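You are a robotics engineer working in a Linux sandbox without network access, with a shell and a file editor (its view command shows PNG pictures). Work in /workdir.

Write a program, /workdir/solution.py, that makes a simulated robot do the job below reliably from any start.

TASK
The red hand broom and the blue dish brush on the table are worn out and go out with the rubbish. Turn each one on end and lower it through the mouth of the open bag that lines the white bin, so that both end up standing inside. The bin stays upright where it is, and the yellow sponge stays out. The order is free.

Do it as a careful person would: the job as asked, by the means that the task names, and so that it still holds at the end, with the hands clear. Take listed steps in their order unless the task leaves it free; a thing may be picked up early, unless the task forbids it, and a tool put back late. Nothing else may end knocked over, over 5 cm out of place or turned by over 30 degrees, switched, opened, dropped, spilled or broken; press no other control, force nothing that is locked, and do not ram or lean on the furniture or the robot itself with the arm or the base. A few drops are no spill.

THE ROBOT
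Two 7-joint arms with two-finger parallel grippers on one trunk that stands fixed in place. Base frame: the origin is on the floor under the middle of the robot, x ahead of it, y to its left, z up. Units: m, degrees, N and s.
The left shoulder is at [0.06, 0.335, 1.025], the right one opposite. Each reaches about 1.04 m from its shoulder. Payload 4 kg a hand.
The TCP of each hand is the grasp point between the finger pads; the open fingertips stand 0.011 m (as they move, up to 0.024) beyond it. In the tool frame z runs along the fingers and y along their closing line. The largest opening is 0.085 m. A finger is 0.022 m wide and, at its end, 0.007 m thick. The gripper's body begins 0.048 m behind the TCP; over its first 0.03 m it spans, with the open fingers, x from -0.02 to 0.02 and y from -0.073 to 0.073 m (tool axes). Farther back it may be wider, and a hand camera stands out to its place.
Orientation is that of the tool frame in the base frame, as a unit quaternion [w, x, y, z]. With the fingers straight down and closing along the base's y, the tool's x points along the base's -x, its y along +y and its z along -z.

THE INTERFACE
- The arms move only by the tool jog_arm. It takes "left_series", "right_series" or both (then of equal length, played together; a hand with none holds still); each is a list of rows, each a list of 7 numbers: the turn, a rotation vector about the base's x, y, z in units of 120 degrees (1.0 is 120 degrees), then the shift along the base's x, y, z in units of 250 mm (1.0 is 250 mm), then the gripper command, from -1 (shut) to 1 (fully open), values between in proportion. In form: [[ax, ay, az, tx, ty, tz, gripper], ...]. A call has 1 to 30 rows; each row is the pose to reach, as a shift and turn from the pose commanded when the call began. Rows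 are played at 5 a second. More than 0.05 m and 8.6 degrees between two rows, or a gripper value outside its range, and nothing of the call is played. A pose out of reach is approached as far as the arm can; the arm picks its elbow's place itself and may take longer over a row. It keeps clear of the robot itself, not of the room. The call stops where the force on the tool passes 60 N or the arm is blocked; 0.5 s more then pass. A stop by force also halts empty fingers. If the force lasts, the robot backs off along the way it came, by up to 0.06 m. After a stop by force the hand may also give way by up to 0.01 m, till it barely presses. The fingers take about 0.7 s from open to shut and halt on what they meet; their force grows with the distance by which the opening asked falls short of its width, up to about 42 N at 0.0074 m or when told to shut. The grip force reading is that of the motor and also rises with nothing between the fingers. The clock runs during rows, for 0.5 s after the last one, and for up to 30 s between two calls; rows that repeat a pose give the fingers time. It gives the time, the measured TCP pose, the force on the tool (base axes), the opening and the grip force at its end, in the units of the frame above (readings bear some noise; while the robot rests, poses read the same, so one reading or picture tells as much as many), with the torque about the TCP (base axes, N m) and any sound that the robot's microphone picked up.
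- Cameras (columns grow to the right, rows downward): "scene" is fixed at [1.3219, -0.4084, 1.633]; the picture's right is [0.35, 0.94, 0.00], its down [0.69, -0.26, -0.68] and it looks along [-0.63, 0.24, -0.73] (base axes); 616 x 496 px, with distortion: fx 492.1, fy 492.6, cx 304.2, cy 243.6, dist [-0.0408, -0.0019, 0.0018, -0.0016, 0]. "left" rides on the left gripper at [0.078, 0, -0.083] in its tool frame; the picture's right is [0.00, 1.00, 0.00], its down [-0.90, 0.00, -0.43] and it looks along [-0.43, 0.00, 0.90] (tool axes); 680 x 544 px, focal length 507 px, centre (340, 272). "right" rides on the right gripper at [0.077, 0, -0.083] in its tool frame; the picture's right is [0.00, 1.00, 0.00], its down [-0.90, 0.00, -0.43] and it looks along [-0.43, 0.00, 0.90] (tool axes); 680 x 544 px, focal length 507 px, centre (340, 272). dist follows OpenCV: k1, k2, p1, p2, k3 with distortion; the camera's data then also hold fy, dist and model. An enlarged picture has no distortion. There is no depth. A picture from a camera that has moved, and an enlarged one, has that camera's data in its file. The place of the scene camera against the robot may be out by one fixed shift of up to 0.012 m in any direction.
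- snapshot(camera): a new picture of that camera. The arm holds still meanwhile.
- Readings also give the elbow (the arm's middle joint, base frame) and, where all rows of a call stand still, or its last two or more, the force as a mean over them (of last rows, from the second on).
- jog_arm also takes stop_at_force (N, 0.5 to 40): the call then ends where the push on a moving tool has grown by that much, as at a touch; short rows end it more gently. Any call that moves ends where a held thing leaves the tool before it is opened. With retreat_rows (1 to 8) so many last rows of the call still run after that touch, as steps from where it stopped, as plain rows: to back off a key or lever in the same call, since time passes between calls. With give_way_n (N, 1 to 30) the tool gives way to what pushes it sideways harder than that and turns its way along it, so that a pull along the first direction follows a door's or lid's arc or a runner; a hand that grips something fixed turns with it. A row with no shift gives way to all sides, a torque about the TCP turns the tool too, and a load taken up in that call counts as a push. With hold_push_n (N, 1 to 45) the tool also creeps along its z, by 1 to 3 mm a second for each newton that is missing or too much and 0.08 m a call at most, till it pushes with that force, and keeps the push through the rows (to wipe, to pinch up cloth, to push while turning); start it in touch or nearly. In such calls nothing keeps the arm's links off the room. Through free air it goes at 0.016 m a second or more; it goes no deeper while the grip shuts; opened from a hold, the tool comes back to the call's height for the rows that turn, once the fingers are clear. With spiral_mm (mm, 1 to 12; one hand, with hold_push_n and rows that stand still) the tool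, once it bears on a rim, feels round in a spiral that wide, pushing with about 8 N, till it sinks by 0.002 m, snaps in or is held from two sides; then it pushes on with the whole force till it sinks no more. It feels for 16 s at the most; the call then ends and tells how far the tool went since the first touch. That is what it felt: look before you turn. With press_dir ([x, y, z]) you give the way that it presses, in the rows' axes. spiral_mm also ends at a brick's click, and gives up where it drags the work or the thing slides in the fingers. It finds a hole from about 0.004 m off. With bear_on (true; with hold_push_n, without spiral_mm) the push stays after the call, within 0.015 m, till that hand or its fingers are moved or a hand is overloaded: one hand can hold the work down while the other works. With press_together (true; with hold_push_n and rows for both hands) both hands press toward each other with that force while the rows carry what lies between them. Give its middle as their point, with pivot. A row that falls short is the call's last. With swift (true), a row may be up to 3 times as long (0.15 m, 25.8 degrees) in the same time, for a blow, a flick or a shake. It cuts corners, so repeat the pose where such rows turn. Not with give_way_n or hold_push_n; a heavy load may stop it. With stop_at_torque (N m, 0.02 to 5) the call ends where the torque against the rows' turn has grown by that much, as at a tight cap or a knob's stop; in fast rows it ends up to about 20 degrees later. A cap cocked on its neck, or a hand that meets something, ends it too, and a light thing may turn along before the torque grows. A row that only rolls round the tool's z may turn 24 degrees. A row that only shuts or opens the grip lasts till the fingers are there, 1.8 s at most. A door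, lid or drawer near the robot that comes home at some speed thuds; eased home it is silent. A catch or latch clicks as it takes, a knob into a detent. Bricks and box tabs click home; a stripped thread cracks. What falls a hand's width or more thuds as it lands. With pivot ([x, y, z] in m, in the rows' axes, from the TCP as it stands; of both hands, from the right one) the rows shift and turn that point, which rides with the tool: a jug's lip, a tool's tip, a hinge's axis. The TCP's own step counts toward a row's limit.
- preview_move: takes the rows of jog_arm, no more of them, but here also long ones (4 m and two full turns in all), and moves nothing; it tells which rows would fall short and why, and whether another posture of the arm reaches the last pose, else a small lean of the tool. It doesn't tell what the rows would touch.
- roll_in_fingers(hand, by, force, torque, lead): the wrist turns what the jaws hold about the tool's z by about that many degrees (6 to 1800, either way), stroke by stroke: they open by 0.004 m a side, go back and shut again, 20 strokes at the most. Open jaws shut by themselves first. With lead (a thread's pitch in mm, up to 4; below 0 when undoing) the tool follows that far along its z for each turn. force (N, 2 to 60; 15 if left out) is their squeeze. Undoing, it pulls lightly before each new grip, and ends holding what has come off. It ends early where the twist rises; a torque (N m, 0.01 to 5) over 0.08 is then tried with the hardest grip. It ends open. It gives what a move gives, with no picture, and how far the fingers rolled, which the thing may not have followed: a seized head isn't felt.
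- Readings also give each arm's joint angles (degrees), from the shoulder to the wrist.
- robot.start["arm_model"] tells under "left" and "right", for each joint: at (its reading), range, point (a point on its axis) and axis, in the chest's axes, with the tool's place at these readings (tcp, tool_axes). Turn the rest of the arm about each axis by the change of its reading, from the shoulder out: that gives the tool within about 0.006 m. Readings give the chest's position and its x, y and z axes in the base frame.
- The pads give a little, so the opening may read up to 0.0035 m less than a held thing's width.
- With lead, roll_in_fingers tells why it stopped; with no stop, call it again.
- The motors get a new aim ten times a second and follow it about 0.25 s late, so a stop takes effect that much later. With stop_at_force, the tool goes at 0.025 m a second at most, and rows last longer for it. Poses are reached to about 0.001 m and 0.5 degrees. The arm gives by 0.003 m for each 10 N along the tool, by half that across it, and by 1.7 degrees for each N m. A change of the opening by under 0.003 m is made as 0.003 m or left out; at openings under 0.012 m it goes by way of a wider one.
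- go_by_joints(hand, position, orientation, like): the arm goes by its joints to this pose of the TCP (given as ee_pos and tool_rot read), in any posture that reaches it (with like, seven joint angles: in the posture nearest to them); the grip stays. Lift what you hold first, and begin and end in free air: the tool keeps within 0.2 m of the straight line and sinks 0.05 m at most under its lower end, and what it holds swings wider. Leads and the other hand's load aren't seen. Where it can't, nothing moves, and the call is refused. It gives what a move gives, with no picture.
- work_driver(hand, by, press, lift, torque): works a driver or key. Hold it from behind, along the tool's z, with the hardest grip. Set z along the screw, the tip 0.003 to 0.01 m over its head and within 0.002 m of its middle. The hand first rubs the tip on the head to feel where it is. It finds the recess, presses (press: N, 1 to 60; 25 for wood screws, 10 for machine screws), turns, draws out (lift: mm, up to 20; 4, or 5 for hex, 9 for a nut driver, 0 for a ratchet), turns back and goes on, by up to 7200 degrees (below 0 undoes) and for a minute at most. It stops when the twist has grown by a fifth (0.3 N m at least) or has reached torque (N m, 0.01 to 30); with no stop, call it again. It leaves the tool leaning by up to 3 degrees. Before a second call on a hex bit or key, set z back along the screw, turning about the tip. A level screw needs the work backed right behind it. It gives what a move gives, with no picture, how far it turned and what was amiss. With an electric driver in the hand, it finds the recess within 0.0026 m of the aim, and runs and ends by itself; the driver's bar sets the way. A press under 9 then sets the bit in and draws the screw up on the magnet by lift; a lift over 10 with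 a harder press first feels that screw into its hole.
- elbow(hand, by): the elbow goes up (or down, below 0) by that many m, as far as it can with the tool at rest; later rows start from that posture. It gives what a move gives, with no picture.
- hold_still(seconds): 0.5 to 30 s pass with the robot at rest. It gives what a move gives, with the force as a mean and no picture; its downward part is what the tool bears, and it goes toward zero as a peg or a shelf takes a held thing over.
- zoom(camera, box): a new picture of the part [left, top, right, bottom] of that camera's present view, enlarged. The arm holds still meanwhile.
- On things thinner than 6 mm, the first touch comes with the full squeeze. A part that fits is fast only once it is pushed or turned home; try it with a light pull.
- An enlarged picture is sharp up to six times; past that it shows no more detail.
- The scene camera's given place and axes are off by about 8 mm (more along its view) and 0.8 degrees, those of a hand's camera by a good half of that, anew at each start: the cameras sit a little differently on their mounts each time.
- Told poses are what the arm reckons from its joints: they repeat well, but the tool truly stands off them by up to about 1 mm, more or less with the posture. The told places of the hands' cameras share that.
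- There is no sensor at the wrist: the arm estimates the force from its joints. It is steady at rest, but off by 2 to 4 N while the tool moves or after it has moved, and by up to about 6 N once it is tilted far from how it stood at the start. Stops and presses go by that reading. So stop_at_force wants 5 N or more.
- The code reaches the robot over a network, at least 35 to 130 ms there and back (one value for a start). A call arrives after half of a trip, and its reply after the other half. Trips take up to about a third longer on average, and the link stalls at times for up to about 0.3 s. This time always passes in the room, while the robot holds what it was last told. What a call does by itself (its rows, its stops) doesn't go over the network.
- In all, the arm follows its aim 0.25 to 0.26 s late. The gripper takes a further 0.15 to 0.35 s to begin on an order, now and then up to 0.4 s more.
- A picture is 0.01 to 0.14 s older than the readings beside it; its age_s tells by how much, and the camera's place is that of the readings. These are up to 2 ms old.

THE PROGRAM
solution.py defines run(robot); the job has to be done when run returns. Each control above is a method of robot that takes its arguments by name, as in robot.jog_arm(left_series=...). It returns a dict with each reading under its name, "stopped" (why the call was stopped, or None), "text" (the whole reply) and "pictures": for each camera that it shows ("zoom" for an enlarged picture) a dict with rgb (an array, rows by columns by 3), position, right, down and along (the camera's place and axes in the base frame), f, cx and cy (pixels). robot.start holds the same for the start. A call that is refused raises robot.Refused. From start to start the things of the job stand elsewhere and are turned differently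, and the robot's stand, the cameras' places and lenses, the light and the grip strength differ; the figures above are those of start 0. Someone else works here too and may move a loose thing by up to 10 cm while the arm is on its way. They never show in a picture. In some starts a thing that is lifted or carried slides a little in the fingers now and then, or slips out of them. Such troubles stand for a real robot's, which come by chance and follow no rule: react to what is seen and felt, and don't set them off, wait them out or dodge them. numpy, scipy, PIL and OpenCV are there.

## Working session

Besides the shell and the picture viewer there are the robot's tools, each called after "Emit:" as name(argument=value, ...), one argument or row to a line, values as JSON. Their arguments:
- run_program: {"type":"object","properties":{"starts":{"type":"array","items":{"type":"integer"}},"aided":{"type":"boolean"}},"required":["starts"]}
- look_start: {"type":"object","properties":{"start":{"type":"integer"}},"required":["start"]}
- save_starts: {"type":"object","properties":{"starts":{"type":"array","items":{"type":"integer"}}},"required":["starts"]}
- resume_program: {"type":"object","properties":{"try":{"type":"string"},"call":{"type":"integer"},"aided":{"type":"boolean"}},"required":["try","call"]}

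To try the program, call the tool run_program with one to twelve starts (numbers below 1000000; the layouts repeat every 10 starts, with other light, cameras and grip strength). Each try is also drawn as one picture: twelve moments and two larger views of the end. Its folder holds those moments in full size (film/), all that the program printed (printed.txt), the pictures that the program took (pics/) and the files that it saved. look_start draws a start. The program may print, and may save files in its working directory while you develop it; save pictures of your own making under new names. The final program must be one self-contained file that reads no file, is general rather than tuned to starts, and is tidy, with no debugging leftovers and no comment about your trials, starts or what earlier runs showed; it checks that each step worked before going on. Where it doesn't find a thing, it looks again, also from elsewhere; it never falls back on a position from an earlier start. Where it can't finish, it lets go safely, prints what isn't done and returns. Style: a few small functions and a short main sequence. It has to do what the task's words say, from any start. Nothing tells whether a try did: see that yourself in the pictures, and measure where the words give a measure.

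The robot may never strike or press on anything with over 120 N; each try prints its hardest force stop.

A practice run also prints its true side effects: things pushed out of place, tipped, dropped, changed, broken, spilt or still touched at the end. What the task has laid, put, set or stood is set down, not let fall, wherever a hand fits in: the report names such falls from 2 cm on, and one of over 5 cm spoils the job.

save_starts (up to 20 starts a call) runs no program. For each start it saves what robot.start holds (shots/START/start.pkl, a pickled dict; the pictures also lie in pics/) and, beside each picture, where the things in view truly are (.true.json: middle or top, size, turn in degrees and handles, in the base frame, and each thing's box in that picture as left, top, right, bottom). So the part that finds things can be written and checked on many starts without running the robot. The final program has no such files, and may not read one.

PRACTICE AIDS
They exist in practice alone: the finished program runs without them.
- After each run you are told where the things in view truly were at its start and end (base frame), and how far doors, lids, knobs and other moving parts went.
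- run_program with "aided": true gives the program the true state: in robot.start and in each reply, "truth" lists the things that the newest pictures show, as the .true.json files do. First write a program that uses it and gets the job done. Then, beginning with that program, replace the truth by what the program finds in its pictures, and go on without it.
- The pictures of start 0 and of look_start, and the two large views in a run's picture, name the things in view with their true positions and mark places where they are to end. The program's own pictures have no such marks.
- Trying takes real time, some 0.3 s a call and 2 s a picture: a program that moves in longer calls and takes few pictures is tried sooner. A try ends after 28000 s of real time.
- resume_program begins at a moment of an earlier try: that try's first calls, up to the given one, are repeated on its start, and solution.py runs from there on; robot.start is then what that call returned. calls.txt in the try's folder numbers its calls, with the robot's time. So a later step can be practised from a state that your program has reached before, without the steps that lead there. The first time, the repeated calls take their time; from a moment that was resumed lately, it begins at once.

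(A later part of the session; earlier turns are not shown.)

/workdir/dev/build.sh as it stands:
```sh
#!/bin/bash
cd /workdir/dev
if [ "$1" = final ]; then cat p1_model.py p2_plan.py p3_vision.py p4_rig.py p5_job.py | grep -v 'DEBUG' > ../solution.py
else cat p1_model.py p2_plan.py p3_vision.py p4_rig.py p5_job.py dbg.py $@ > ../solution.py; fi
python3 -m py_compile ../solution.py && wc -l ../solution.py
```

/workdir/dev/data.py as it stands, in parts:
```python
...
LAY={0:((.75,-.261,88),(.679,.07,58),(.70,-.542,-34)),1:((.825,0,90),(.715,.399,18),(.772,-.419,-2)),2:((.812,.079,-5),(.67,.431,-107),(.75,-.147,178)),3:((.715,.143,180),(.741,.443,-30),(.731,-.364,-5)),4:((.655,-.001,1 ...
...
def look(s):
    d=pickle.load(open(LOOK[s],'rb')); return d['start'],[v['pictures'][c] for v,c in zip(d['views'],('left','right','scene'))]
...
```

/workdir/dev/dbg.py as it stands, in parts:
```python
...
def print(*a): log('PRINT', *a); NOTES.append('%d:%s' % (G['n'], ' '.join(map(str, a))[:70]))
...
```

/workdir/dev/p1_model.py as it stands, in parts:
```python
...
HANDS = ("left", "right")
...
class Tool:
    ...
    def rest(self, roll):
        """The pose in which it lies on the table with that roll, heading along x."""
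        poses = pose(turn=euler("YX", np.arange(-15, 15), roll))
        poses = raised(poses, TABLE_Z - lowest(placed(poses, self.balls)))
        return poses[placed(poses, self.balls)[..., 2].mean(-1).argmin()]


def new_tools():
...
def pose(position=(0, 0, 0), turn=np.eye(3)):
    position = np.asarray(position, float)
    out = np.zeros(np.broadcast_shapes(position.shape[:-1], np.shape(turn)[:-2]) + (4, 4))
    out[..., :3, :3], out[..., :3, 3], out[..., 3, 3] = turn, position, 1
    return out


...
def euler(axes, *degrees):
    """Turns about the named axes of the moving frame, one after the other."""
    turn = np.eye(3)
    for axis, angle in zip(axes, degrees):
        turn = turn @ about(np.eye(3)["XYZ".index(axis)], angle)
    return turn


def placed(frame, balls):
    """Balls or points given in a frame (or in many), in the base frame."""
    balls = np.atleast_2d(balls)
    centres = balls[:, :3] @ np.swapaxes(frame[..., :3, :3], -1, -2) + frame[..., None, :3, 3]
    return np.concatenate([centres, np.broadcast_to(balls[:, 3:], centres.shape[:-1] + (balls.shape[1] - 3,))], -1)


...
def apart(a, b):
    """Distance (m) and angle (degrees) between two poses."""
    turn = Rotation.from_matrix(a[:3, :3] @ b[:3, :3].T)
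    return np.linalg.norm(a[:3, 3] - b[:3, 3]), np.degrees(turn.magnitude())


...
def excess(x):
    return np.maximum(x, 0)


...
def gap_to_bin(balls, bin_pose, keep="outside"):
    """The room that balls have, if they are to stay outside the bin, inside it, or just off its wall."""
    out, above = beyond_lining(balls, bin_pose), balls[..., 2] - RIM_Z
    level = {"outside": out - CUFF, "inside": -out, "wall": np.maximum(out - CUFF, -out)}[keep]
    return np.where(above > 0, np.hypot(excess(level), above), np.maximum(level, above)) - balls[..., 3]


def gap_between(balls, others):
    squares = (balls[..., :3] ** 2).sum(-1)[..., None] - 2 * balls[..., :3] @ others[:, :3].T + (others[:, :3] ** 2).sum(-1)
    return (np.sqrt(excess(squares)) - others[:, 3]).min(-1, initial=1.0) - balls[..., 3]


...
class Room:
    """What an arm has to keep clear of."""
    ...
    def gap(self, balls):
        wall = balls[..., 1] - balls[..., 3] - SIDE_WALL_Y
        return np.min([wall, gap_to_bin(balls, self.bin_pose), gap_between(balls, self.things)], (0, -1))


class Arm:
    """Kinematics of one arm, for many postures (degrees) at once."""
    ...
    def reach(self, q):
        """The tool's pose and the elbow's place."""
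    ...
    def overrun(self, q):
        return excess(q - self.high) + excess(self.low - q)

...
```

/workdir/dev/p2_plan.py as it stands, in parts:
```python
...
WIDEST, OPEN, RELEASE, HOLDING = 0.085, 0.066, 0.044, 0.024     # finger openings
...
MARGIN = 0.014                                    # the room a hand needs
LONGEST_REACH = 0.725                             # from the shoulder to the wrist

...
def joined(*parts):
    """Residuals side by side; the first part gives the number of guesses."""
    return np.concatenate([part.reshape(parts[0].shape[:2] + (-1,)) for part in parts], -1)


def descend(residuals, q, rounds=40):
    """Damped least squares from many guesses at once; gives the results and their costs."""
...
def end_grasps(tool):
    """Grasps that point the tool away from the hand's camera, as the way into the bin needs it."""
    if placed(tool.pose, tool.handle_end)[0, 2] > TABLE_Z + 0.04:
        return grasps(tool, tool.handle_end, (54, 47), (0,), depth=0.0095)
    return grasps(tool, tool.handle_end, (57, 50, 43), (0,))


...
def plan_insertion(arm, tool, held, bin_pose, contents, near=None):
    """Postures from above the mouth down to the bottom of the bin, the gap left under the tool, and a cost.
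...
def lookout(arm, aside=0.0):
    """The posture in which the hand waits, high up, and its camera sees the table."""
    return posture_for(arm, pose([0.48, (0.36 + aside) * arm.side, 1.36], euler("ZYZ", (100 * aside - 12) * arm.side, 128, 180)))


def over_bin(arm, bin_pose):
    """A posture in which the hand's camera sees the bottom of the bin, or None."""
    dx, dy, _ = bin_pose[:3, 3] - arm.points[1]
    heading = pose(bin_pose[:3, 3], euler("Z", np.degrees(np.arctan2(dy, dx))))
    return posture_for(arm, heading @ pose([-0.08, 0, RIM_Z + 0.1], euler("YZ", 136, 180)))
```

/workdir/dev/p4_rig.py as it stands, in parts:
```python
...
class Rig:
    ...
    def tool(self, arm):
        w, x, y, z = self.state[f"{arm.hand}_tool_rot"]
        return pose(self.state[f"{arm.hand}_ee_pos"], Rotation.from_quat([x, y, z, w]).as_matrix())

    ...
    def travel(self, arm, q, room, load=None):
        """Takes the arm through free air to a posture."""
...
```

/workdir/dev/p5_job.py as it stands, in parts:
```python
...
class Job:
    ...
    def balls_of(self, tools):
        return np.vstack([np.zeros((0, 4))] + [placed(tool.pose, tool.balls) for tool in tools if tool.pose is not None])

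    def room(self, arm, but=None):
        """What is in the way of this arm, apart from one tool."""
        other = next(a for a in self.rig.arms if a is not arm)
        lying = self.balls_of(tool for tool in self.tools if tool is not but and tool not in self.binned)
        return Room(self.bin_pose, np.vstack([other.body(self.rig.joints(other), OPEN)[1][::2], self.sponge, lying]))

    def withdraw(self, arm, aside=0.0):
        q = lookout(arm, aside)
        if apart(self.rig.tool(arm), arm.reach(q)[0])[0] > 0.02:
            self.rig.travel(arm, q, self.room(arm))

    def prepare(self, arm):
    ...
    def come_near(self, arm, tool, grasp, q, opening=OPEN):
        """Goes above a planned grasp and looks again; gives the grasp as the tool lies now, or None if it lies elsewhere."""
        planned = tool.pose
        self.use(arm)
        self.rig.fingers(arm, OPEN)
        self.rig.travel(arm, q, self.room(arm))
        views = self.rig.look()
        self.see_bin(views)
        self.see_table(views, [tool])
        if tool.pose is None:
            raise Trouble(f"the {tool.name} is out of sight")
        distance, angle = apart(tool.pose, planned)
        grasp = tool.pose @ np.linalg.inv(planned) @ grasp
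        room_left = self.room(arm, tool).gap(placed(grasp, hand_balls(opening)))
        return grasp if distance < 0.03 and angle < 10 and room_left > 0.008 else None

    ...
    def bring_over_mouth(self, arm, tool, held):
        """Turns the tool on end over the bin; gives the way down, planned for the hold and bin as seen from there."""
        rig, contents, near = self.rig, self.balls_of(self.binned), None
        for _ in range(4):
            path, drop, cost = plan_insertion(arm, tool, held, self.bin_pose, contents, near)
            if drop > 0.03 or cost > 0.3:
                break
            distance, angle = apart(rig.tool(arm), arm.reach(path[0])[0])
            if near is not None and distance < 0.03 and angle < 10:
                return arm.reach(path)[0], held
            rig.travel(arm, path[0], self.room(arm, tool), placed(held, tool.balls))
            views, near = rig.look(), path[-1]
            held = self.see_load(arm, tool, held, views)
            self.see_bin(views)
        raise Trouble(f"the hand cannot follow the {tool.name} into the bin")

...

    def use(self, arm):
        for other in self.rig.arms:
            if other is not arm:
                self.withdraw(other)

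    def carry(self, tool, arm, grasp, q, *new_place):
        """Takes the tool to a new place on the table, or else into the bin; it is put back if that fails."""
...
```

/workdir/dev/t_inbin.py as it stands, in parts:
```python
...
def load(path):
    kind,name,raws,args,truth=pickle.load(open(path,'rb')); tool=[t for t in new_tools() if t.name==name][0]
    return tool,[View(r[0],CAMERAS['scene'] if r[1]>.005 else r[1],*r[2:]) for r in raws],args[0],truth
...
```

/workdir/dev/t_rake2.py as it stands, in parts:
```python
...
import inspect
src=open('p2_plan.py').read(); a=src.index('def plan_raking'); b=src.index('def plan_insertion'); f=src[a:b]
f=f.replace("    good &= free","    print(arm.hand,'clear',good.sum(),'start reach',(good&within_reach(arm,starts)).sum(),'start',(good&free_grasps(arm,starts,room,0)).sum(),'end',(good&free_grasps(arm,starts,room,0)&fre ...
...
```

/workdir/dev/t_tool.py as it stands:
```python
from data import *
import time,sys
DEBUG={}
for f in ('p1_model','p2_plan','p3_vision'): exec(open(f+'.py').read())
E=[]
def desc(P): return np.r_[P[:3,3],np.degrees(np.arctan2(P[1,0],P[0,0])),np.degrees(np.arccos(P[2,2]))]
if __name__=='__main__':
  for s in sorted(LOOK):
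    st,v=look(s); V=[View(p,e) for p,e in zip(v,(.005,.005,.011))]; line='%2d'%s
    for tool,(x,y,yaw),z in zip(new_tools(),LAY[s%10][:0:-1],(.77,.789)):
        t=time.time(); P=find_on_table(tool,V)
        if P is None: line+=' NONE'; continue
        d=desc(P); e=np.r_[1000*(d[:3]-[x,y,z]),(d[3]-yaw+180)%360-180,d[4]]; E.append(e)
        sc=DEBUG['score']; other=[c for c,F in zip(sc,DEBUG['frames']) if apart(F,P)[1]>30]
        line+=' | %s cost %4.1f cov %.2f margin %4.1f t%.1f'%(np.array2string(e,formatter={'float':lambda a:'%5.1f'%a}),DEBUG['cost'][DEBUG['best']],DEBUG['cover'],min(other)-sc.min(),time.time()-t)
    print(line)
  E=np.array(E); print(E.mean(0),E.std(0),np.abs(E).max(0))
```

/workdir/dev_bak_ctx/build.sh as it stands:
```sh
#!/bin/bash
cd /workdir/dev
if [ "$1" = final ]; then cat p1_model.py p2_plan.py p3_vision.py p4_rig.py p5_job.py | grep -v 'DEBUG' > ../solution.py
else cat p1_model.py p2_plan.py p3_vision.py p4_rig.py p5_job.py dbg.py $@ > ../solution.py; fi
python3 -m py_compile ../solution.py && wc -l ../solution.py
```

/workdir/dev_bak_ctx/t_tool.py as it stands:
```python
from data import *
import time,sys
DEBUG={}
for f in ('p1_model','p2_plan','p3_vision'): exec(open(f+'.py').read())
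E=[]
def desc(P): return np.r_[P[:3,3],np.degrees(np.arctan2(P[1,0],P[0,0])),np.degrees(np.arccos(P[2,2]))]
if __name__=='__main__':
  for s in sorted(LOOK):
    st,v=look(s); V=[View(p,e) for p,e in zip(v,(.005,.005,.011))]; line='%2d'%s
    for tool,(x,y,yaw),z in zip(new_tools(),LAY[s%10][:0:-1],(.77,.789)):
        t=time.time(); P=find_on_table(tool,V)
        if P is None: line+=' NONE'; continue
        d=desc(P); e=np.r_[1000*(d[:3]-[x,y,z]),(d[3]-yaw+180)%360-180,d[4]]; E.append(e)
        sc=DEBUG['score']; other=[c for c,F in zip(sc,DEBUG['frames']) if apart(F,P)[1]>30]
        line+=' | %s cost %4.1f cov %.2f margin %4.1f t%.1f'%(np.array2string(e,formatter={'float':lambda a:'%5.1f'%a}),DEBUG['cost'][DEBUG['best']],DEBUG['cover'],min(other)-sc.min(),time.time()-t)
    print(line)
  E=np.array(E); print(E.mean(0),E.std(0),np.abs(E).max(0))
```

```bash
cd /workdir/dev; python3 - <<'E'
s=open('p2_plan.py').read()
s=s.replace('''def over_bin(arm, bin_pose):''','''def watching(arm, point, room):
    """A posture near the lookout in which the hand's camera faces a point."""
    home = lookout(arm)

    def residuals(q):
        frame, body = arm.body(q, WIDEST)
        sight = placed(np.linalg.inv(frame), point)[..., 0, :] - EYE
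        return joined(0.3 * (sight / np.linalg.norm(sight, axis=-1, keepdims=True) - GAZE), 3 * excess(0.1 - room.gap(body)),
                      0.3 * (frame - arm.reach(home)[0])[..., :3, 3], 0.02 * arm.overrun(q), 5e-4 * (q - home))

    return descend(residuals, [home])[0][0]


def over_bin(arm, bin_pose):''')
s=s.replace('''LONGEST_REACH = 0.725 ''','''EYE, GAZE = (0.078, 0, -0.083), (-0.43, 0, 0.9)   # place and direction of a hand's camera (tool frame)
LONGEST_REACH = 0.725 ''')
open('p2_plan.py','w').write(s)
E
cat > t_watch.py <<'E'
from t_tool import *
from multiprocessing import Pool
def one(c):
    i,h,k=c; st,v=look(i); x,y,yaw=LAY[i][0]; B=pose([x,y,0],euler('Z',yaw)); d=new_tools()[k]; d.pose=pose([.7,0,0])@d.rest(0); H=np.linalg.inv(end_grasps(d)[0])@d.pose
    a,w=Arm(HANDS[h],st),Arm(HANDS[1-h],st)
    t=time.time(); path,drop,cost=plan_insertion(a,d,H,B,np.zeros((0,4))); F,body=a.body(path,RELEASE); P=F[0]@H; load=placed(F@H,d.balls)
    room=Room(B,np.vstack([a.body(path[0],OPEN)[1][::2],load[0]])); q=watching(w,P[:3,3],room); W,wb=w.body(q,WIDEST); home=lookout(w)
    s=placed(np.linalg.inv(W),P[:3,3])[0]-EYE; dist=np.linalg.norm(s); off=np.degrees(np.arccos(s@GAZE/dist/np.linalg.norm(GAZE))); sb=W[:3,:3]@s/dist
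    sc=(P[:3,3]-[1.32,-.41,1.63]); sc/=np.linalg.norm(sc)
    return 'L%d %s %s drop %2.0f cost %.3f gaps %2.0f %2.0f| move %.2f %3.0f dq %3.0f dist %.2f off %2.0f side-on %.2f scene %.2f gap %3.0f pathgap %3.0f'%(i,'lr'[h],d.name[:4],1000*drop,cost,1000*gap_to_bin(body,B,'wall').min(),1000*gap_to_bin(load,B,'wall').min(),*apart(W,w.reach(home)[0]),abs(q-home).max(),dist,off,abs(sb@F[0][:3,1]),abs(sc@F[0][:3,1]),1000*room.gap(wb),1000*gap_between(body,wb).min())
print('\n'.join(Pool(2).map(one,list(product((0,1,2,3,4,5,6,8,9),(0,1),(0,1))))))
E
export OMP_NUM_THREADS=1 OPENBLAS_NUM_THREADS=1; time python3 t_watch.py
```

```text
L0 l dish drop 51 cost 0.229 gaps  6 21| move 0.05  43 dq  27 dist 0.40 off  1 side-on 0.82 scene 0.33 gap 128 pathgap 128
L0 l hand drop 27 cost 0.128 gaps  8  7| move 0.05  47 dq  29 dist 0.38 off  1 side-on 0.82 scene 0.56 gap 134 pathgap 135
L0 r dish drop  0 cost 0.029 gaps 12 17| move 0.04  82 dq  54 dist 0.75 off  1 side-on 0.84 scene 0.84 gap 527 pathgap 550
L0 r hand drop  0 cost 0.013 gaps 18 17| move 0.04  84 dq  55 dist 0.75 off  1 side-on 0.88 scene 0.83 gap 526 pathgap 557
L1 l dish drop  3 cost 0.045 gaps 11 26| move 0.03  74 dq  46 dist 0.60 off  1 side-on 0.90 scene 0.27 gap 153 pathgap 383
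L1 l hand drop  0 cost 0.011 gaps 15 17| move 0.03  77 dq  48 dist 0.59 off  1 side-on 0.89 scene 0.31 gap 149 pathgap 385
L1 r dish drop  3 cost 0.045 gaps 11 26| move 0.03  74 dq  46 dist 0.60 off  1 side-on 0.90 scene 0.92 gap 380 pathgap 382
L1 r hand drop  0 cost 0.011 gaps 15 17| move 0.03  77 dq  48 dist 0.59 off  1 side-on 0.89 scene 0.95 gap 382 pathgap 385
L2 l dish drop  0 cost 0.028 gaps 12 17| move 0.03  78 dq  49 dist 0.66 off  1 side-on 0.96 scene 0.23 gap 142 pathgap 422
L2 l hand drop  0 cost 0.010 gaps 18 17| move 0.03  80 dq  50 dist 0.65 off  1 side-on 0.97 scene 0.19 gap 138 pathgap 421
L2 r dish drop  0 cost 0.030 gaps 15 20| move 0.04  70 dq  43 dist 0.56 off  1 side-on 0.89 scene 0.78 gap 305 pathgap 294
L2 r hand drop  0 cost 0.010 gaps 18 17| move 0.04  73 dq  45 dist 0.55 off  1 side-on 0.93 scene 0.82 gap 297 pathgap 293
L3 l dish drop  0 cost 0.028 gaps 12 17| move 0.04  79 dq  51 dist 0.65 off  1 side-on 0.97 scene 0.33 gap 120 pathgap 421
L3 l hand drop  0 cost 0.010 gaps 18 17| move 0.04  81 dq  53 dist 0.64 off  1 side-on 0.98 scene 0.32 gap 117 pathgap 419
L3 r dish drop  0 cost 0.028 gaps 12 17| move 0.04  60 dq  38 dist 0.44 off  1 side-on 0.90 scene 0.84 gap 191 pathgap 186
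L3 r hand drop  0 cost 0.010 gaps 18 17| move 0.04  64 dq  41 dist 0.43 off  1 side-on 0.93 scene 0.86 gap 191 pathgap 191
L4 l dish drop  0 cost 0.028 gaps 12 17| move 0.04  71 dq  47 dist 0.50 off  1 side-on 0.93 scene 0.08 gap 129 pathgap 282
L4 l hand drop  0 cost 0.010 gaps 18 16| move 0.05  75 dq  49 dist 0.50 off  1 side-on 0.95 scene 0.04 gap 124 pathgap 289
L4 r dish drop  0 cost 0.029 gaps 12 17| move 0.05  71 dq  47 dist 0.49 off  1 side-on 0.53 scene 0.92 gap 300 pathgap 286
L4 r hand drop  0 cost 0.013 gaps 18 17| move 0.05  74 dq  49 dist 0.49 off  1 side-on 0.59 scene 0.95 gap 310 pathgap 301
L5 l dish drop  0 cost 0.028 gaps 12 17| move 0.04  68 dq  43 dist 0.50 off  1 side-on 0.94 scene 0.02 gap 153 pathgap 260
L5 l hand drop  0 cost 0.010 gaps 18 17| move 0.04  72 dq  46 dist 0.49 off  1 side-on 0.96 scene 0.06 gap 147 pathgap 267
L5 r dish drop  0 cost 0.028 gaps 12 17| move 0.04  76 dq  49 dist 0.61 off  1 side-on 0.96 scene 0.66 gap 372 pathgap 370
L5 r hand drop  0 cost 0.010 gaps 18 16| move 0.04  79 dq  51 dist 0.60 off  1 side-on 0.98 scene 0.72 gap 378 pathgap 379
L6 l dish drop  0 cost 0.029 gaps 12 17| move 0.03  73 dq  46 dist 0.57 off  1 side-on 0.85 scene 0.38 gap 146 pathgap 359
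L6 l hand drop  0 cost 0.011 gaps 18 17| move 0.03  76 dq  48 dist 0.56 off  1 side-on 0.88 scene 0.33 gap 142 pathgap 363
L6 r dish drop  0 cost 0.029 gaps 12 17| move 0.03  73 dq  46 dist 0.57 off  1 side-on 0.85 scene 0.93 gap 357 pathgap 359
L6 r hand drop  0 cost 0.012 gaps 18 17| move 0.03  76 dq  48 dist 0.56 off  1 side-on 0.88 scene 0.94 gap 360 pathgap 363
L8 l dish drop  0 cost 0.028 gaps 12 17| move 0.03  76 dq  47 dist 0.62 off  1 side-on 0.95 scene 0.28 gap 145 pathgap 373
L8 l hand drop  0 cost 0.010 gaps 18 17| move 0.03  79 dq  49 dist 0.61 off  1 side-on 0.97 scene 0.19 gap 140 pathgap 376
L8 r dish drop  0 cost 0.028 gaps 12 17| move 0.03  72 dq  45 dist 0.57 off  1 side-on 0.94 scene 0.82 gap 327 pathgap 323
L8 r hand drop  0 cost 0.010 gaps 18 17| move 0.04  75 dq  47 dist 0.56 off  1 side-on 0.96 scene 0.84 gap 323 pathgap 322
L9 l dish drop  0 cost 0.028 gaps 12 17| move 0.04  66 dq  43 dist 0.45 off  1 side-on 0.94 scene 0.05 gap 143 pathgap 218
L9 l hand drop  0 cost 0.013 gaps 18 16| move 0.04  71 dq  46 dist 0.46 off  1 side-on 0.79 scene 0.62 gap 135 pathgap 121
L9 r dish drop  0 cost 0.028 gaps 12 17| move 0.05  76 dq  50 dist 0.58 off  1 side-on 0.97 scene 0.66 gap 352 pathgap 353
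L9 r hand drop  0 cost 0.010 gaps 18 17| move 0.05  79 dq  52 dist 0.57 off  1 side-on 0.98 scene 0.67 gap 353 pathgap 354
real	0m12.102s
user	0m20.386s
sys	0m0.336s
```

```bash
cd /workdir/dev; python3 - <<'E'
s=open('p5_job.py').read()
s=s.replace('''    def room(self, arm, but=None):
        """What is in the way of this arm, apart from one tool."""
        other = next(a for a in self.rig.arms if a is not arm)
''','''    def other(self, arm):
        return next(a for a in self.rig.arms if a is not arm)

    def room(self, arm, but=None):
        """What is in the way of this arm, apart from one tool."""
        other = self.other(arm)
''')
s=s.replace('''    def withdraw(self, arm, aside=0.0):
        q = lookout(arm, aside)
        if apart(self.rig.tool(arm), arm.reach(q)[0])[0] > 0.02:
            self.rig.travel(arm, q, self.room(arm))
''','''    def go(self, arm, q):
        """Takes an empty hand to a posture unless it is there."""
        distance, angle = apart(self.rig.tool(arm), arm.reach(q)[0])
        if distance > 0.02 or angle > 8:
            self.rig.travel(arm, q, self.room(arm))

    def withdraw(self, arm, aside=0.0):
        self.go(arm, lookout(arm, aside))
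''')
s=s.replace('''    def use(self, arm):
        for other in self.rig.arms:
            if other is not arm:
                self.withdraw(other)

''','')
s=s.replace("self.use(arm)","self.withdraw(self.other(arm))")
s=s.replace('''            views, near = rig.look(), path[-1]
''','''            self.go(watcher, watching(watcher, (rig.tool(arm) @ held)[:3, 3], self.room(watcher)))
            views, near = rig.look(), path[-1]
''')
s=s.replace('''        """Turns the tool on end over the bin; gives the way down, planned for the hold and bin as seen from there."""
        rig, contents, near = self.rig, self.balls_of(self.binned), None
''','''        """Turns the tool on end over the bin; gives the way down, planned for the hold and bin as both hands see them there."""
        rig, watcher, contents, near = self.rig, self.other(arm), self.balls_of(self.binned), None
''')
open('p5_job.py','w').write(s)
E
grep -n "use(" p*.py x_*.py dbg.py; ./build.sh
```

```text
1262 ../solution.py
```

Emit:
run_program(
  starts=[60,61,62,68],
  aided=true,
)

```text
start 60: the program ran to its end; ended at 600 s after 285 calls; force stops 0; side effects: none; picture: runs/056_start60/film.png
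truly, at the start (base frame, m): hand brush middle [0.679, 0.07, 0.789], turned 58.0 degrees; dish brush middle [0.7, -0.542, 0.77], turned -34.0 degrees; rubbish bin middle [0.75, -0.261, 0.93], turned 88.0 degrees
truly, at the end (base frame, m): hand brush middle [0.776, -0.315, 0.894], turned 117.0 degrees; dish brush middle [0.798, -0.196, 0.872], turned -136.0 degrees
40:no free way for the right arm | 74:no free way for the right arm | 108:no free way for the right arm | 142:no free way for the right arm | 178:no free way for the right arm

start 61: the program ran to its end; ended at 221 s after 113 calls; force stops 0; side effects: none; picture: runs/056_start61/film.png
truly, at the start (base frame, m): hand brush middle [0.715, 0.398, 0.789], turned 18.0 degrees; dish brush middle [0.772, -0.419, 0.77], turned -2.0 degrees; rubbish bin middle [0.825, 0.0, 0.93], turned 90.0 degrees
truly, at the end (base frame, m): hand brush middle [0.851, -0.064, 0.894], turned 119.0 degrees; rubbish bin top [0.825, 0.0, 0.754], turned 90.0 degrees; dish brush middle [0.866, 0.065, 0.874], turned -128.0 degrees

start 62: the program ran to its end; ended at 293 s after 169 calls; force stops 0; side effects: none; picture: runs/056_start62/film.png
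truly, at the start (base frame, m): hand brush middle [0.67, 0.431, 0.789], turned -107.0 degrees; dish brush middle [0.75, -0.147, 0.77], turned 178.0 degrees; rubbish bin middle [0.812, 0.079, 0.93], turned -5.0 degrees
truly, at the end (base frame, m): hand brush middle [0.832, 0.043, 0.894], turned 137.0 degrees; rubbish bin top [0.812, 0.079, 0.754], turned -5.0 degrees; dish brush middle [0.884, 0.116, 0.873], turned -140.0 degrees

start 68: the program ran to its end; ended at 929 s after 465 calls; force stops 0; side effects: none; picture: runs/056_start68/film.png
truly, at the start (base frame, m): hand brush middle [0.726, 0.385, 0.789], turned -30.0 degrees; dish brush middle [0.752, -0.209, 0.77], turned -164.0 degrees; rubbish bin middle [0.793, 0.034, 0.93], turned 3.0 degrees
truly, at the end (base frame, m): hand brush middle [0.826, 0.075, 0.894], turned -144.0 degrees; rubbish bin top [0.784, 0.04, 0.754], turned 3.0 degrees; dish brush middle [0.873, 0.034, 0.87], turned 170.0 degrees
61:the right arm stopped: stopped in row 13 (right hand): the held thing  | 116:the dish brush is not in the hand | 141:!! MOVED rubbish bin [0.793, 0.035, 0.93] [0.791, 0.037, 0.93] 3.0 0 | 145:!! MOVED rubbish bin [0.791, 0.037, 0.93] [0.786, 0.04, 0.93] 3.0 0 | 178:the right arm stopped: stopped in row 6 (right hand): the held thing l | 231:the right arm stopped: stopped in row 2 (right hand): the force on the | 263:the right arm stopped: stopped in row 18 (right hand): the held thing  | 292:the dish brush is not in the hand | 320:the dish brush is not in the hand | 354:the right arm stopped: stopped in row 13 (right hand): the held thing
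```

```bash
cd /workdir/runs; cut -c1-260 056_start60/log.txt | head -70
```

```text
[ 12  24.2] bin 3 [ 0.745 -0.259 87.956] clarity 19 err [-5.  2.] -0.0
[ 12  24.2] 1 table dish brush [ 0.695 -0.54   0.77 ] yaw  -34 tilt   0 lean 90 cost 30 cov 1.00 marg 11.6 | err [-5  2  0] true yaw -34 tilt 0
[ 12  24.2] 2 table hand broom [0.676 0.074 0.789] yaw   58 tilt   1 lean 90 cost 5 cov 1.00 marg 23.2 | err [-3  4  0] true yaw 58 tilt 0
[ 12  24.2] insertion left drop 0.048 cost 0.215 gaps 0.007 0.019 cont 0.945 q [38 68  1 12 -3 52 -5] corner [ 0.11  -0.075] foot [ 0.741 -0.242] z 1.019 tilt 80
[ 12  24.2] insertion right drop 0.000 cost 0.029 gaps 0.012 0.017 cont 0.945 q [-22  57 -46  58  -2  52  67] corner [ 0.11  -0.075] foot [ 0.75  -0.234] z 0.971 tilt 77
[ 18  39.7] bin 3 [ 0.743 -0.262 87.788] clarity 3 err [-7. -1.] -0.2
[ 18  39.7] 3 table dish brush [ 0.698 -0.542  0.771] yaw  -34 tilt   0 lean 90 cost 31 cov 1.00 marg 22.9 | err [-2  0  1] true yaw -34 tilt 0
[ 24  47.2] 4 hand alpha -57 tcp [-97.   0.   6.] -> alpha -57 tcp [-95.   0.   3.] w [(0.0248, 21.3)] [ 0.697 -0.541  0.773] yaw  -34 tilt   0 lean 90 cost 12 cov 1.00 marg 8.4 | err [-4  1  3] true yaw -34 tilt 0
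[ 28  49.4] 5 hand alpha -57 tcp [-97.   0.   6.] -> alpha -56 tcp [-96.   0.   2.] w [(0.0248, 22.3)] [ 0.697 -0.542  0.832] yaw  -35 tilt   1 lean 89 cost 12 cov 1.00 marg 7.8 | err [-2  1  3] true yaw -34 tilt 1
[ 28  49.4] insertion right drop 0.000 cost 0.031 gaps 0.012 0.020 cont 0.945 q [-22  57 -46  58  -2  53  68] corner [ 0.11  -0.075] foot [ 0.749 -0.236] z 0.970 tilt 78
[ 33  72.2] 6 hand alpha -56 tcp [-96.   0.   2.] -> alpha -56 tcp [-94.   0.   2.] w [(0.0248, 21.9)] [ 0.661 -0.518  0.886] yaw  -34 tilt   1 lean 89 cost 10 cov 1.00 marg 9.8 | err [-5  2  5] true yaw -34 tilt 1
[ 35  76.7] stopped: jog_arm stopped in row 1 (right hand): the force on the tool changed by as much as was asked; the  [([0.6157, -0.4869, 0.7763], [-2.5, 0.0, 1.0])]
[ 40  80.3] 7 table dish brush [ 0.694 -0.542  0.772] yaw  -34 tilt   1 lean 89 cost 30 cov 1.00 marg 23.3 | err [-4  0  2] true yaw -34 tilt 0
[ 40  80.3] PRINT no free way for the right arm
[ 46  90.9] bin 3 [ 0.745 -0.259 88.336] clarity 19 err [-5.  2.] 0.3
[ 46  90.9] 8 table dish brush [ 0.693 -0.541  0.77 ] yaw  -34 tilt   0 lean 90 cost 30 cov 1.00 marg 11.4 | err [-5  1  0] true yaw -34 tilt 0
[ 46  90.9] 9 table hand broom [0.676 0.074 0.789] yaw   58 tilt   2 lean 90 cost 10 cov 1.00 marg 25.0 | err [-3  4  0] true yaw 58 tilt 0
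[ 46  90.9] insertion left drop 0.049 cost 0.219 gaps 0.007 0.020 cont 0.945 q [38 68  3 14 -5 50 -5] corner [0.11  0.075] foot [ 0.742 -0.242] z 1.020 tilt 81
[ 46  90.9] insertion right drop 0.000 cost 0.029 gaps 0.012 0.017 cont 0.945 q [-22  57 -46  58  -3  53  67] corner [ 0.11  -0.075] foot [ 0.75  -0.234] z 0.971 tilt 77
[ 52 106.2] bin 3 [ 0.743 -0.261 87.681] clarity 3 err [-7. -0.] -0.3
[ 52 106.2] 10 table dish brush [ 0.695 -0.542  0.771] yaw  -34 tilt   1 lean 90 cost 31 cov 1.00 marg 22.9 | err [-3  0  1] true yaw -34 tilt 0
[ 58 113.8] 11 hand alpha -57 tcp [-97.   0.   6.] -> alpha -56 tcp [-94.  -0.   3.] w [(0.0248, 21.8)] [ 0.693 -0.54   0.772] yaw  -34 tilt   2 lean 89 cost 11 cov 0.98 marg 9.7 | err [-5  2  2] true yaw -33 tilt 0
[ 62 116.1] 12 hand alpha -57 tcp [-97.   0.   6.] -> alpha -59 tcp [-95.  -0.   3.] w [(0.0248, 21.8)] [ 0.695 -0.539  0.835] yaw  -33 tilt   2 lean 88 cost 13 cov 1.00 marg 9.0 | err [-3  2  7] true yaw -33 tilt 0
[ 62 116.1] insertion right drop 0.001 cost 0.032 gaps 0.012 0.020 cont 0.945 q [-23  58 -46  59  -3  50  65] corner [ 0.11  -0.075] foot [ 0.749 -0.238] z 0.969 tilt 77
[ 67 141.8] 13 hand alpha -59 tcp [-95.  -0.   3.] -> alpha -59 tcp [-94.  -0.   1.] w [(0.0248, 22.2)] [ 0.661 -0.514  0.891] yaw  -31 tilt   2 lean 88 cost 12 cov 1.00 marg 9.6 | err [-4  5  9] true yaw -33 tilt 1
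[ 69 146.1] stopped: jog_arm stopped in row 1 (right hand): the force on the tool changed by as much as was asked; the  [([0.6133, -0.4872, 0.7764], [-1.4, -0.6, 1.7])]
[ 74 149.6] 14 table dish brush [ 0.693 -0.542  0.774] yaw  -34 tilt   2 lean 88 cost 33 cov 1.00 marg 22.0 | err [-3  0  4] true yaw -34 tilt 0
[ 74 149.6] PRINT no free way for the right arm
[ 80 160.2] bin 3 [ 0.745 -0.259 88.188] clarity 19 err [-5.  2.] 0.2
[ 80 160.2] 15 table dish brush [ 0.69  -0.541  0.77 ] yaw  -34 tilt   0 lean 90 cost 30 cov 1.00 marg 10.6 | err [-6  1  0] true yaw -34 tilt 0
[ 80 160.2] 16 table hand broom [0.676 0.075 0.789] yaw   58 tilt   3 lean 90 cost 5 cov 1.00 marg 25.8 | err [-3  5  0] true yaw 58 tilt 0
[ 80 160.2] insertion left drop 0.048 cost 0.217 gaps 0.007 0.020 cont 0.945 q [38 68  3 13 -5 51 -4] corner [0.11  0.075] foot [ 0.742 -0.242] z 1.020 tilt 80
[ 80 160.2] insertion right drop 0.000 cost 0.029 gaps 0.012 0.017 cont 0.945 q [-22  57 -46  58  -3  52  67] corner [ 0.11  -0.075] foot [ 0.75  -0.234] z 0.971 tilt 77
[ 86 175.5] bin 3 [ 0.743 -0.26  87.669] clarity 3 err [-7.  1.] -0.3
[ 86 175.5] 17 table dish brush [ 0.693 -0.542  0.771] yaw  -34 tilt   1 lean 90 cost 33 cov 1.00 marg 22.2 | err [-3  0  1] true yaw -34 tilt 0
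[ 92 183.3] 18 hand alpha -57 tcp [-97.   0.   6.] -> alpha -57 tcp [-95.  -0.   3.] w [(0.0248, 21.5)] [ 0.692 -0.54   0.774] yaw  -33 tilt   1 lean 90 cost 13 cov 1.00 marg 10.7 | err [-4  2  4] true yaw -34 tilt 0
[ 96 185.3] 19 hand alpha -57 tcp [-97.   0.   6.] -> alpha -57 tcp [-95.  -0.   2.] w [(0.0248, 21.5)] [ 0.692 -0.541  0.835] yaw  -34 tilt   1 lean 90 cost 12 cov 1.00 marg 8.5 | err [-3  1  6] true yaw -34 tilt 0
[ 96 185.3] insertion right drop 0.000 cost 0.032 gaps 0.012 0.020 cont 0.945 q [-23  58 -46  58  -3  52  67] corner [ 0.11  -0.075] foot [ 0.75  -0.237] z 0.969 tilt 77
[101 213.3] 20 hand alpha -57 tcp [-95.  -0.   2.] -> alpha -56 tcp [-93.  -0.   1.] w [(0.0248, 21.7)] [ 0.655 -0.517  0.887] yaw  -33 tilt   1 lean 89 cost 12 cov 1.00 marg 8.7 | err [-6  3  5] true yaw -33 tilt 1
[103 217.8] stopped: jog_arm stopped in row 1 (right hand): the force on the tool changed by as much as was asked; the  [([0.61, -0.4875, 0.7761], [-2.8, 0.6, 1.4])]
[108 222.0] 21 table dish brush [ 0.69  -0.542  0.771] yaw  -34 tilt   1 lean 90 cost 30 cov 1.00 marg 22.9 | err [-3  0  1] true yaw -34 tilt 0
[108 222.0] PRINT no free way for the right arm
[114 233.4] bin 3 [ 0.745 -0.259 88.253] clarity 19 err [-5.  2.] 0.3
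[114 233.4] 22 table dish brush [ 0.688 -0.541  0.77 ] yaw  -34 tilt   0 lean 90 cost 30 cov 1.00 marg 10.9 | err [-5  1  0] true yaw -34 tilt 0
[114 233.4] 23 table hand broom [0.675 0.075 0.789] yaw   58 tilt   3 lean 90 cost 5 cov 1.00 marg 26.2 | err [-4  5  0] true yaw 58 tilt 0
[114 233.4] insertion left drop 0.048 cost 0.217 gaps 0.007 0.020 cont 0.945 q [38 68  3 13 -5 51 -4] corner [0.11  0.075] foot [ 0.742 -0.242] z 1.019 tilt 80
[114 233.4] insertion right drop 0.000 cost 0.029 gaps 0.012 0.017 cont 0.945 q [-22  57 -46  58  -3  52  67] corner [ 0.11  -0.075] foot [ 0.75  -0.234] z 0.971 tilt 77
[120 249.4] bin 3 [ 0.743 -0.261 87.69 ] clarity 3 err [-7.  0.] -0.3
[120 249.4] 24 table dish brush [ 0.691 -0.542  0.771] yaw  -34 tilt   1 lean 90 cost 35 cov 1.00 marg 20.7 | err [-2  0  1] true yaw -34 tilt 0
[126 256.5] 25 hand alpha -57 tcp [-97.   0.   6.] -> alpha -56 tcp [-95.  -0.   2.] w [(0.0248, 21.9)] [ 0.689 -0.541  0.773] yaw  -33 tilt   2 lean 89 cost 10 cov 1.00 marg 10.7 | err [-4  1  3] true yaw -33 tilt 0
[130 258.4] 26 hand alpha -57 tcp [-97.   0.   6.] -> alpha -56 tcp [-94.  -0.   3.] w [(0.0248, 21.9)] [ 0.69  -0.54   0.831] yaw  -33 tilt   2 lean 89 cost 11 cov 1.00 marg 9.6 | err [-4  2  3] true yaw -33 tilt 0
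[130 258.4] insertion right drop 0.000 cost 0.031 gaps 0.012 0.019 cont 0.945 q [-22  57 -45  58  -3  52  66] corner [ 0.11  -0.075] foot [ 0.75  -0.235] z 0.969 tilt 77
[135 280.8] 27 hand alpha -56 tcp [-94.  -0.   3.] -> alpha -55 tcp [-93.  -0.   1.] w [(0.0248, 21.7)] [ 0.653 -0.518  0.886] yaw  -33 tilt   3 lean 88 cost 12 cov 1.00 marg 6.9 | err [-6  2  4] true yaw -33 tilt 1
[142 288.8] 28 table dish brush [ 0.685 -0.539  0.774] yaw  -34 tilt   2 lean 88 cost 40 cov 1.00 marg 18.9 | err [-6  2  4] true yaw -33 tilt 0
[142 288.8] PRINT no free way for the right arm
[148 299.1] bin 3 [ 0.745 -0.259 88.285] clarity 19 err [-5.  2.] 0.3
[148 299.1] 29 table dish brush [ 0.687 -0.54   0.77 ] yaw  -33 tilt   0 lean 90 cost 30 cov 1.00 marg 10.4 | err [-4  1  0] true yaw -33 tilt 0
[148 299.1] 30 table hand broom [0.675 0.075 0.789] yaw   58 tilt   4 lean 90 cost 5 cov 1.00 marg 26.9 | err [-4  5  0] true yaw 58 tilt 0
[148 299.1] insertion left drop 0.048 cost 0.217 gaps 0.007 0.020 cont 0.945 q [38 68  3 13 -5 51 -5] corner [0.11  0.075] foot [ 0.742 -0.242] z 1.020 tilt 80
[148 299.1] insertion right drop 0.000 cost 0.029 gaps 0.012 0.017 cont 0.945 q [-22  57 -46  58  -3  52  67] corner [ 0.11  -0.075] foot [ 0.75  -0.234] z 0.971 tilt 77
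[156 321.2] bin 3 [ 0.743 -0.261 87.769] clarity 3 err [-7. -0.] -0.2
[156 321.2] 31 table dish brush [ 0.689 -0.542  0.771] yaw  -33 tilt   1 lean 90 cost 38 cov 1.00 marg 22.2 | err [-2 -1  1] true yaw -33 tilt 0
[162 329.0] 32 hand alpha -57 tcp [-97.   0.   6.] -> alpha -57 tcp [-93.  -0.   3.] w [(0.0248, 22.0)] [ 0.686 -0.54   0.774] yaw  -33 tilt   1 lean 90 cost 11 cov 1.00 marg 11.5 | err [-5  2  4] true yaw -33 tilt 0
[166 331.0] 33 hand alpha -57 tcp [-97.   0.   6.] -> alpha -59 tcp [-94.  -0.   3.] w [(0.0248, 21.7)] [ 0.688 -0.538  0.838] yaw  -31 tilt   3 lean 88 cost 12 cov 1.00 marg 8.4 | err [-3  4  9] true yaw -33 tilt 0
[166 331.0] insertion right drop 0.001 cost 0.034 gaps 0.012 0.019 cont 0.945 q [ 33  60  46  50   6  68 -82] corner [-0.11  -0.075] foot [ 0.748 -0.28 ] z 0.969 tilt 76
[171 359.2] 34 hand alpha -59 tcp [-94.  -0.   3.] -> alpha -57 tcp [-96.  -0.   5.] w [(0.0248, 21.7)] [ 0.654 -0.517  0.885] yaw  -32 tilt   0 lean 90 cost 8 cov 1.00 marg 7.1 | err [-3  1  4] true yaw -32 tilt 2
[173 363.7] stopped: jog_arm stopped in row 1 (right hand): the force on the tool changed by as much as was asked; the  [([0.6067, -0.4876, 0.7762], [-2.8, 0.2, 0.3])]
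[178 367.3] 35 table dish brush [ 0.686 -0.541  0.771] yaw  -33 tilt   1 lean 90 cost 30 cov 1.00 marg 23.7 | err [-3 -1  1] true yaw -33 tilt 0
[178 367.3] PRINT no free way for the right arm
[186 387.3] bin 3 [ 0.745 -0.259 88.355] clarity 19 err [-5.  2.] 0.4
```

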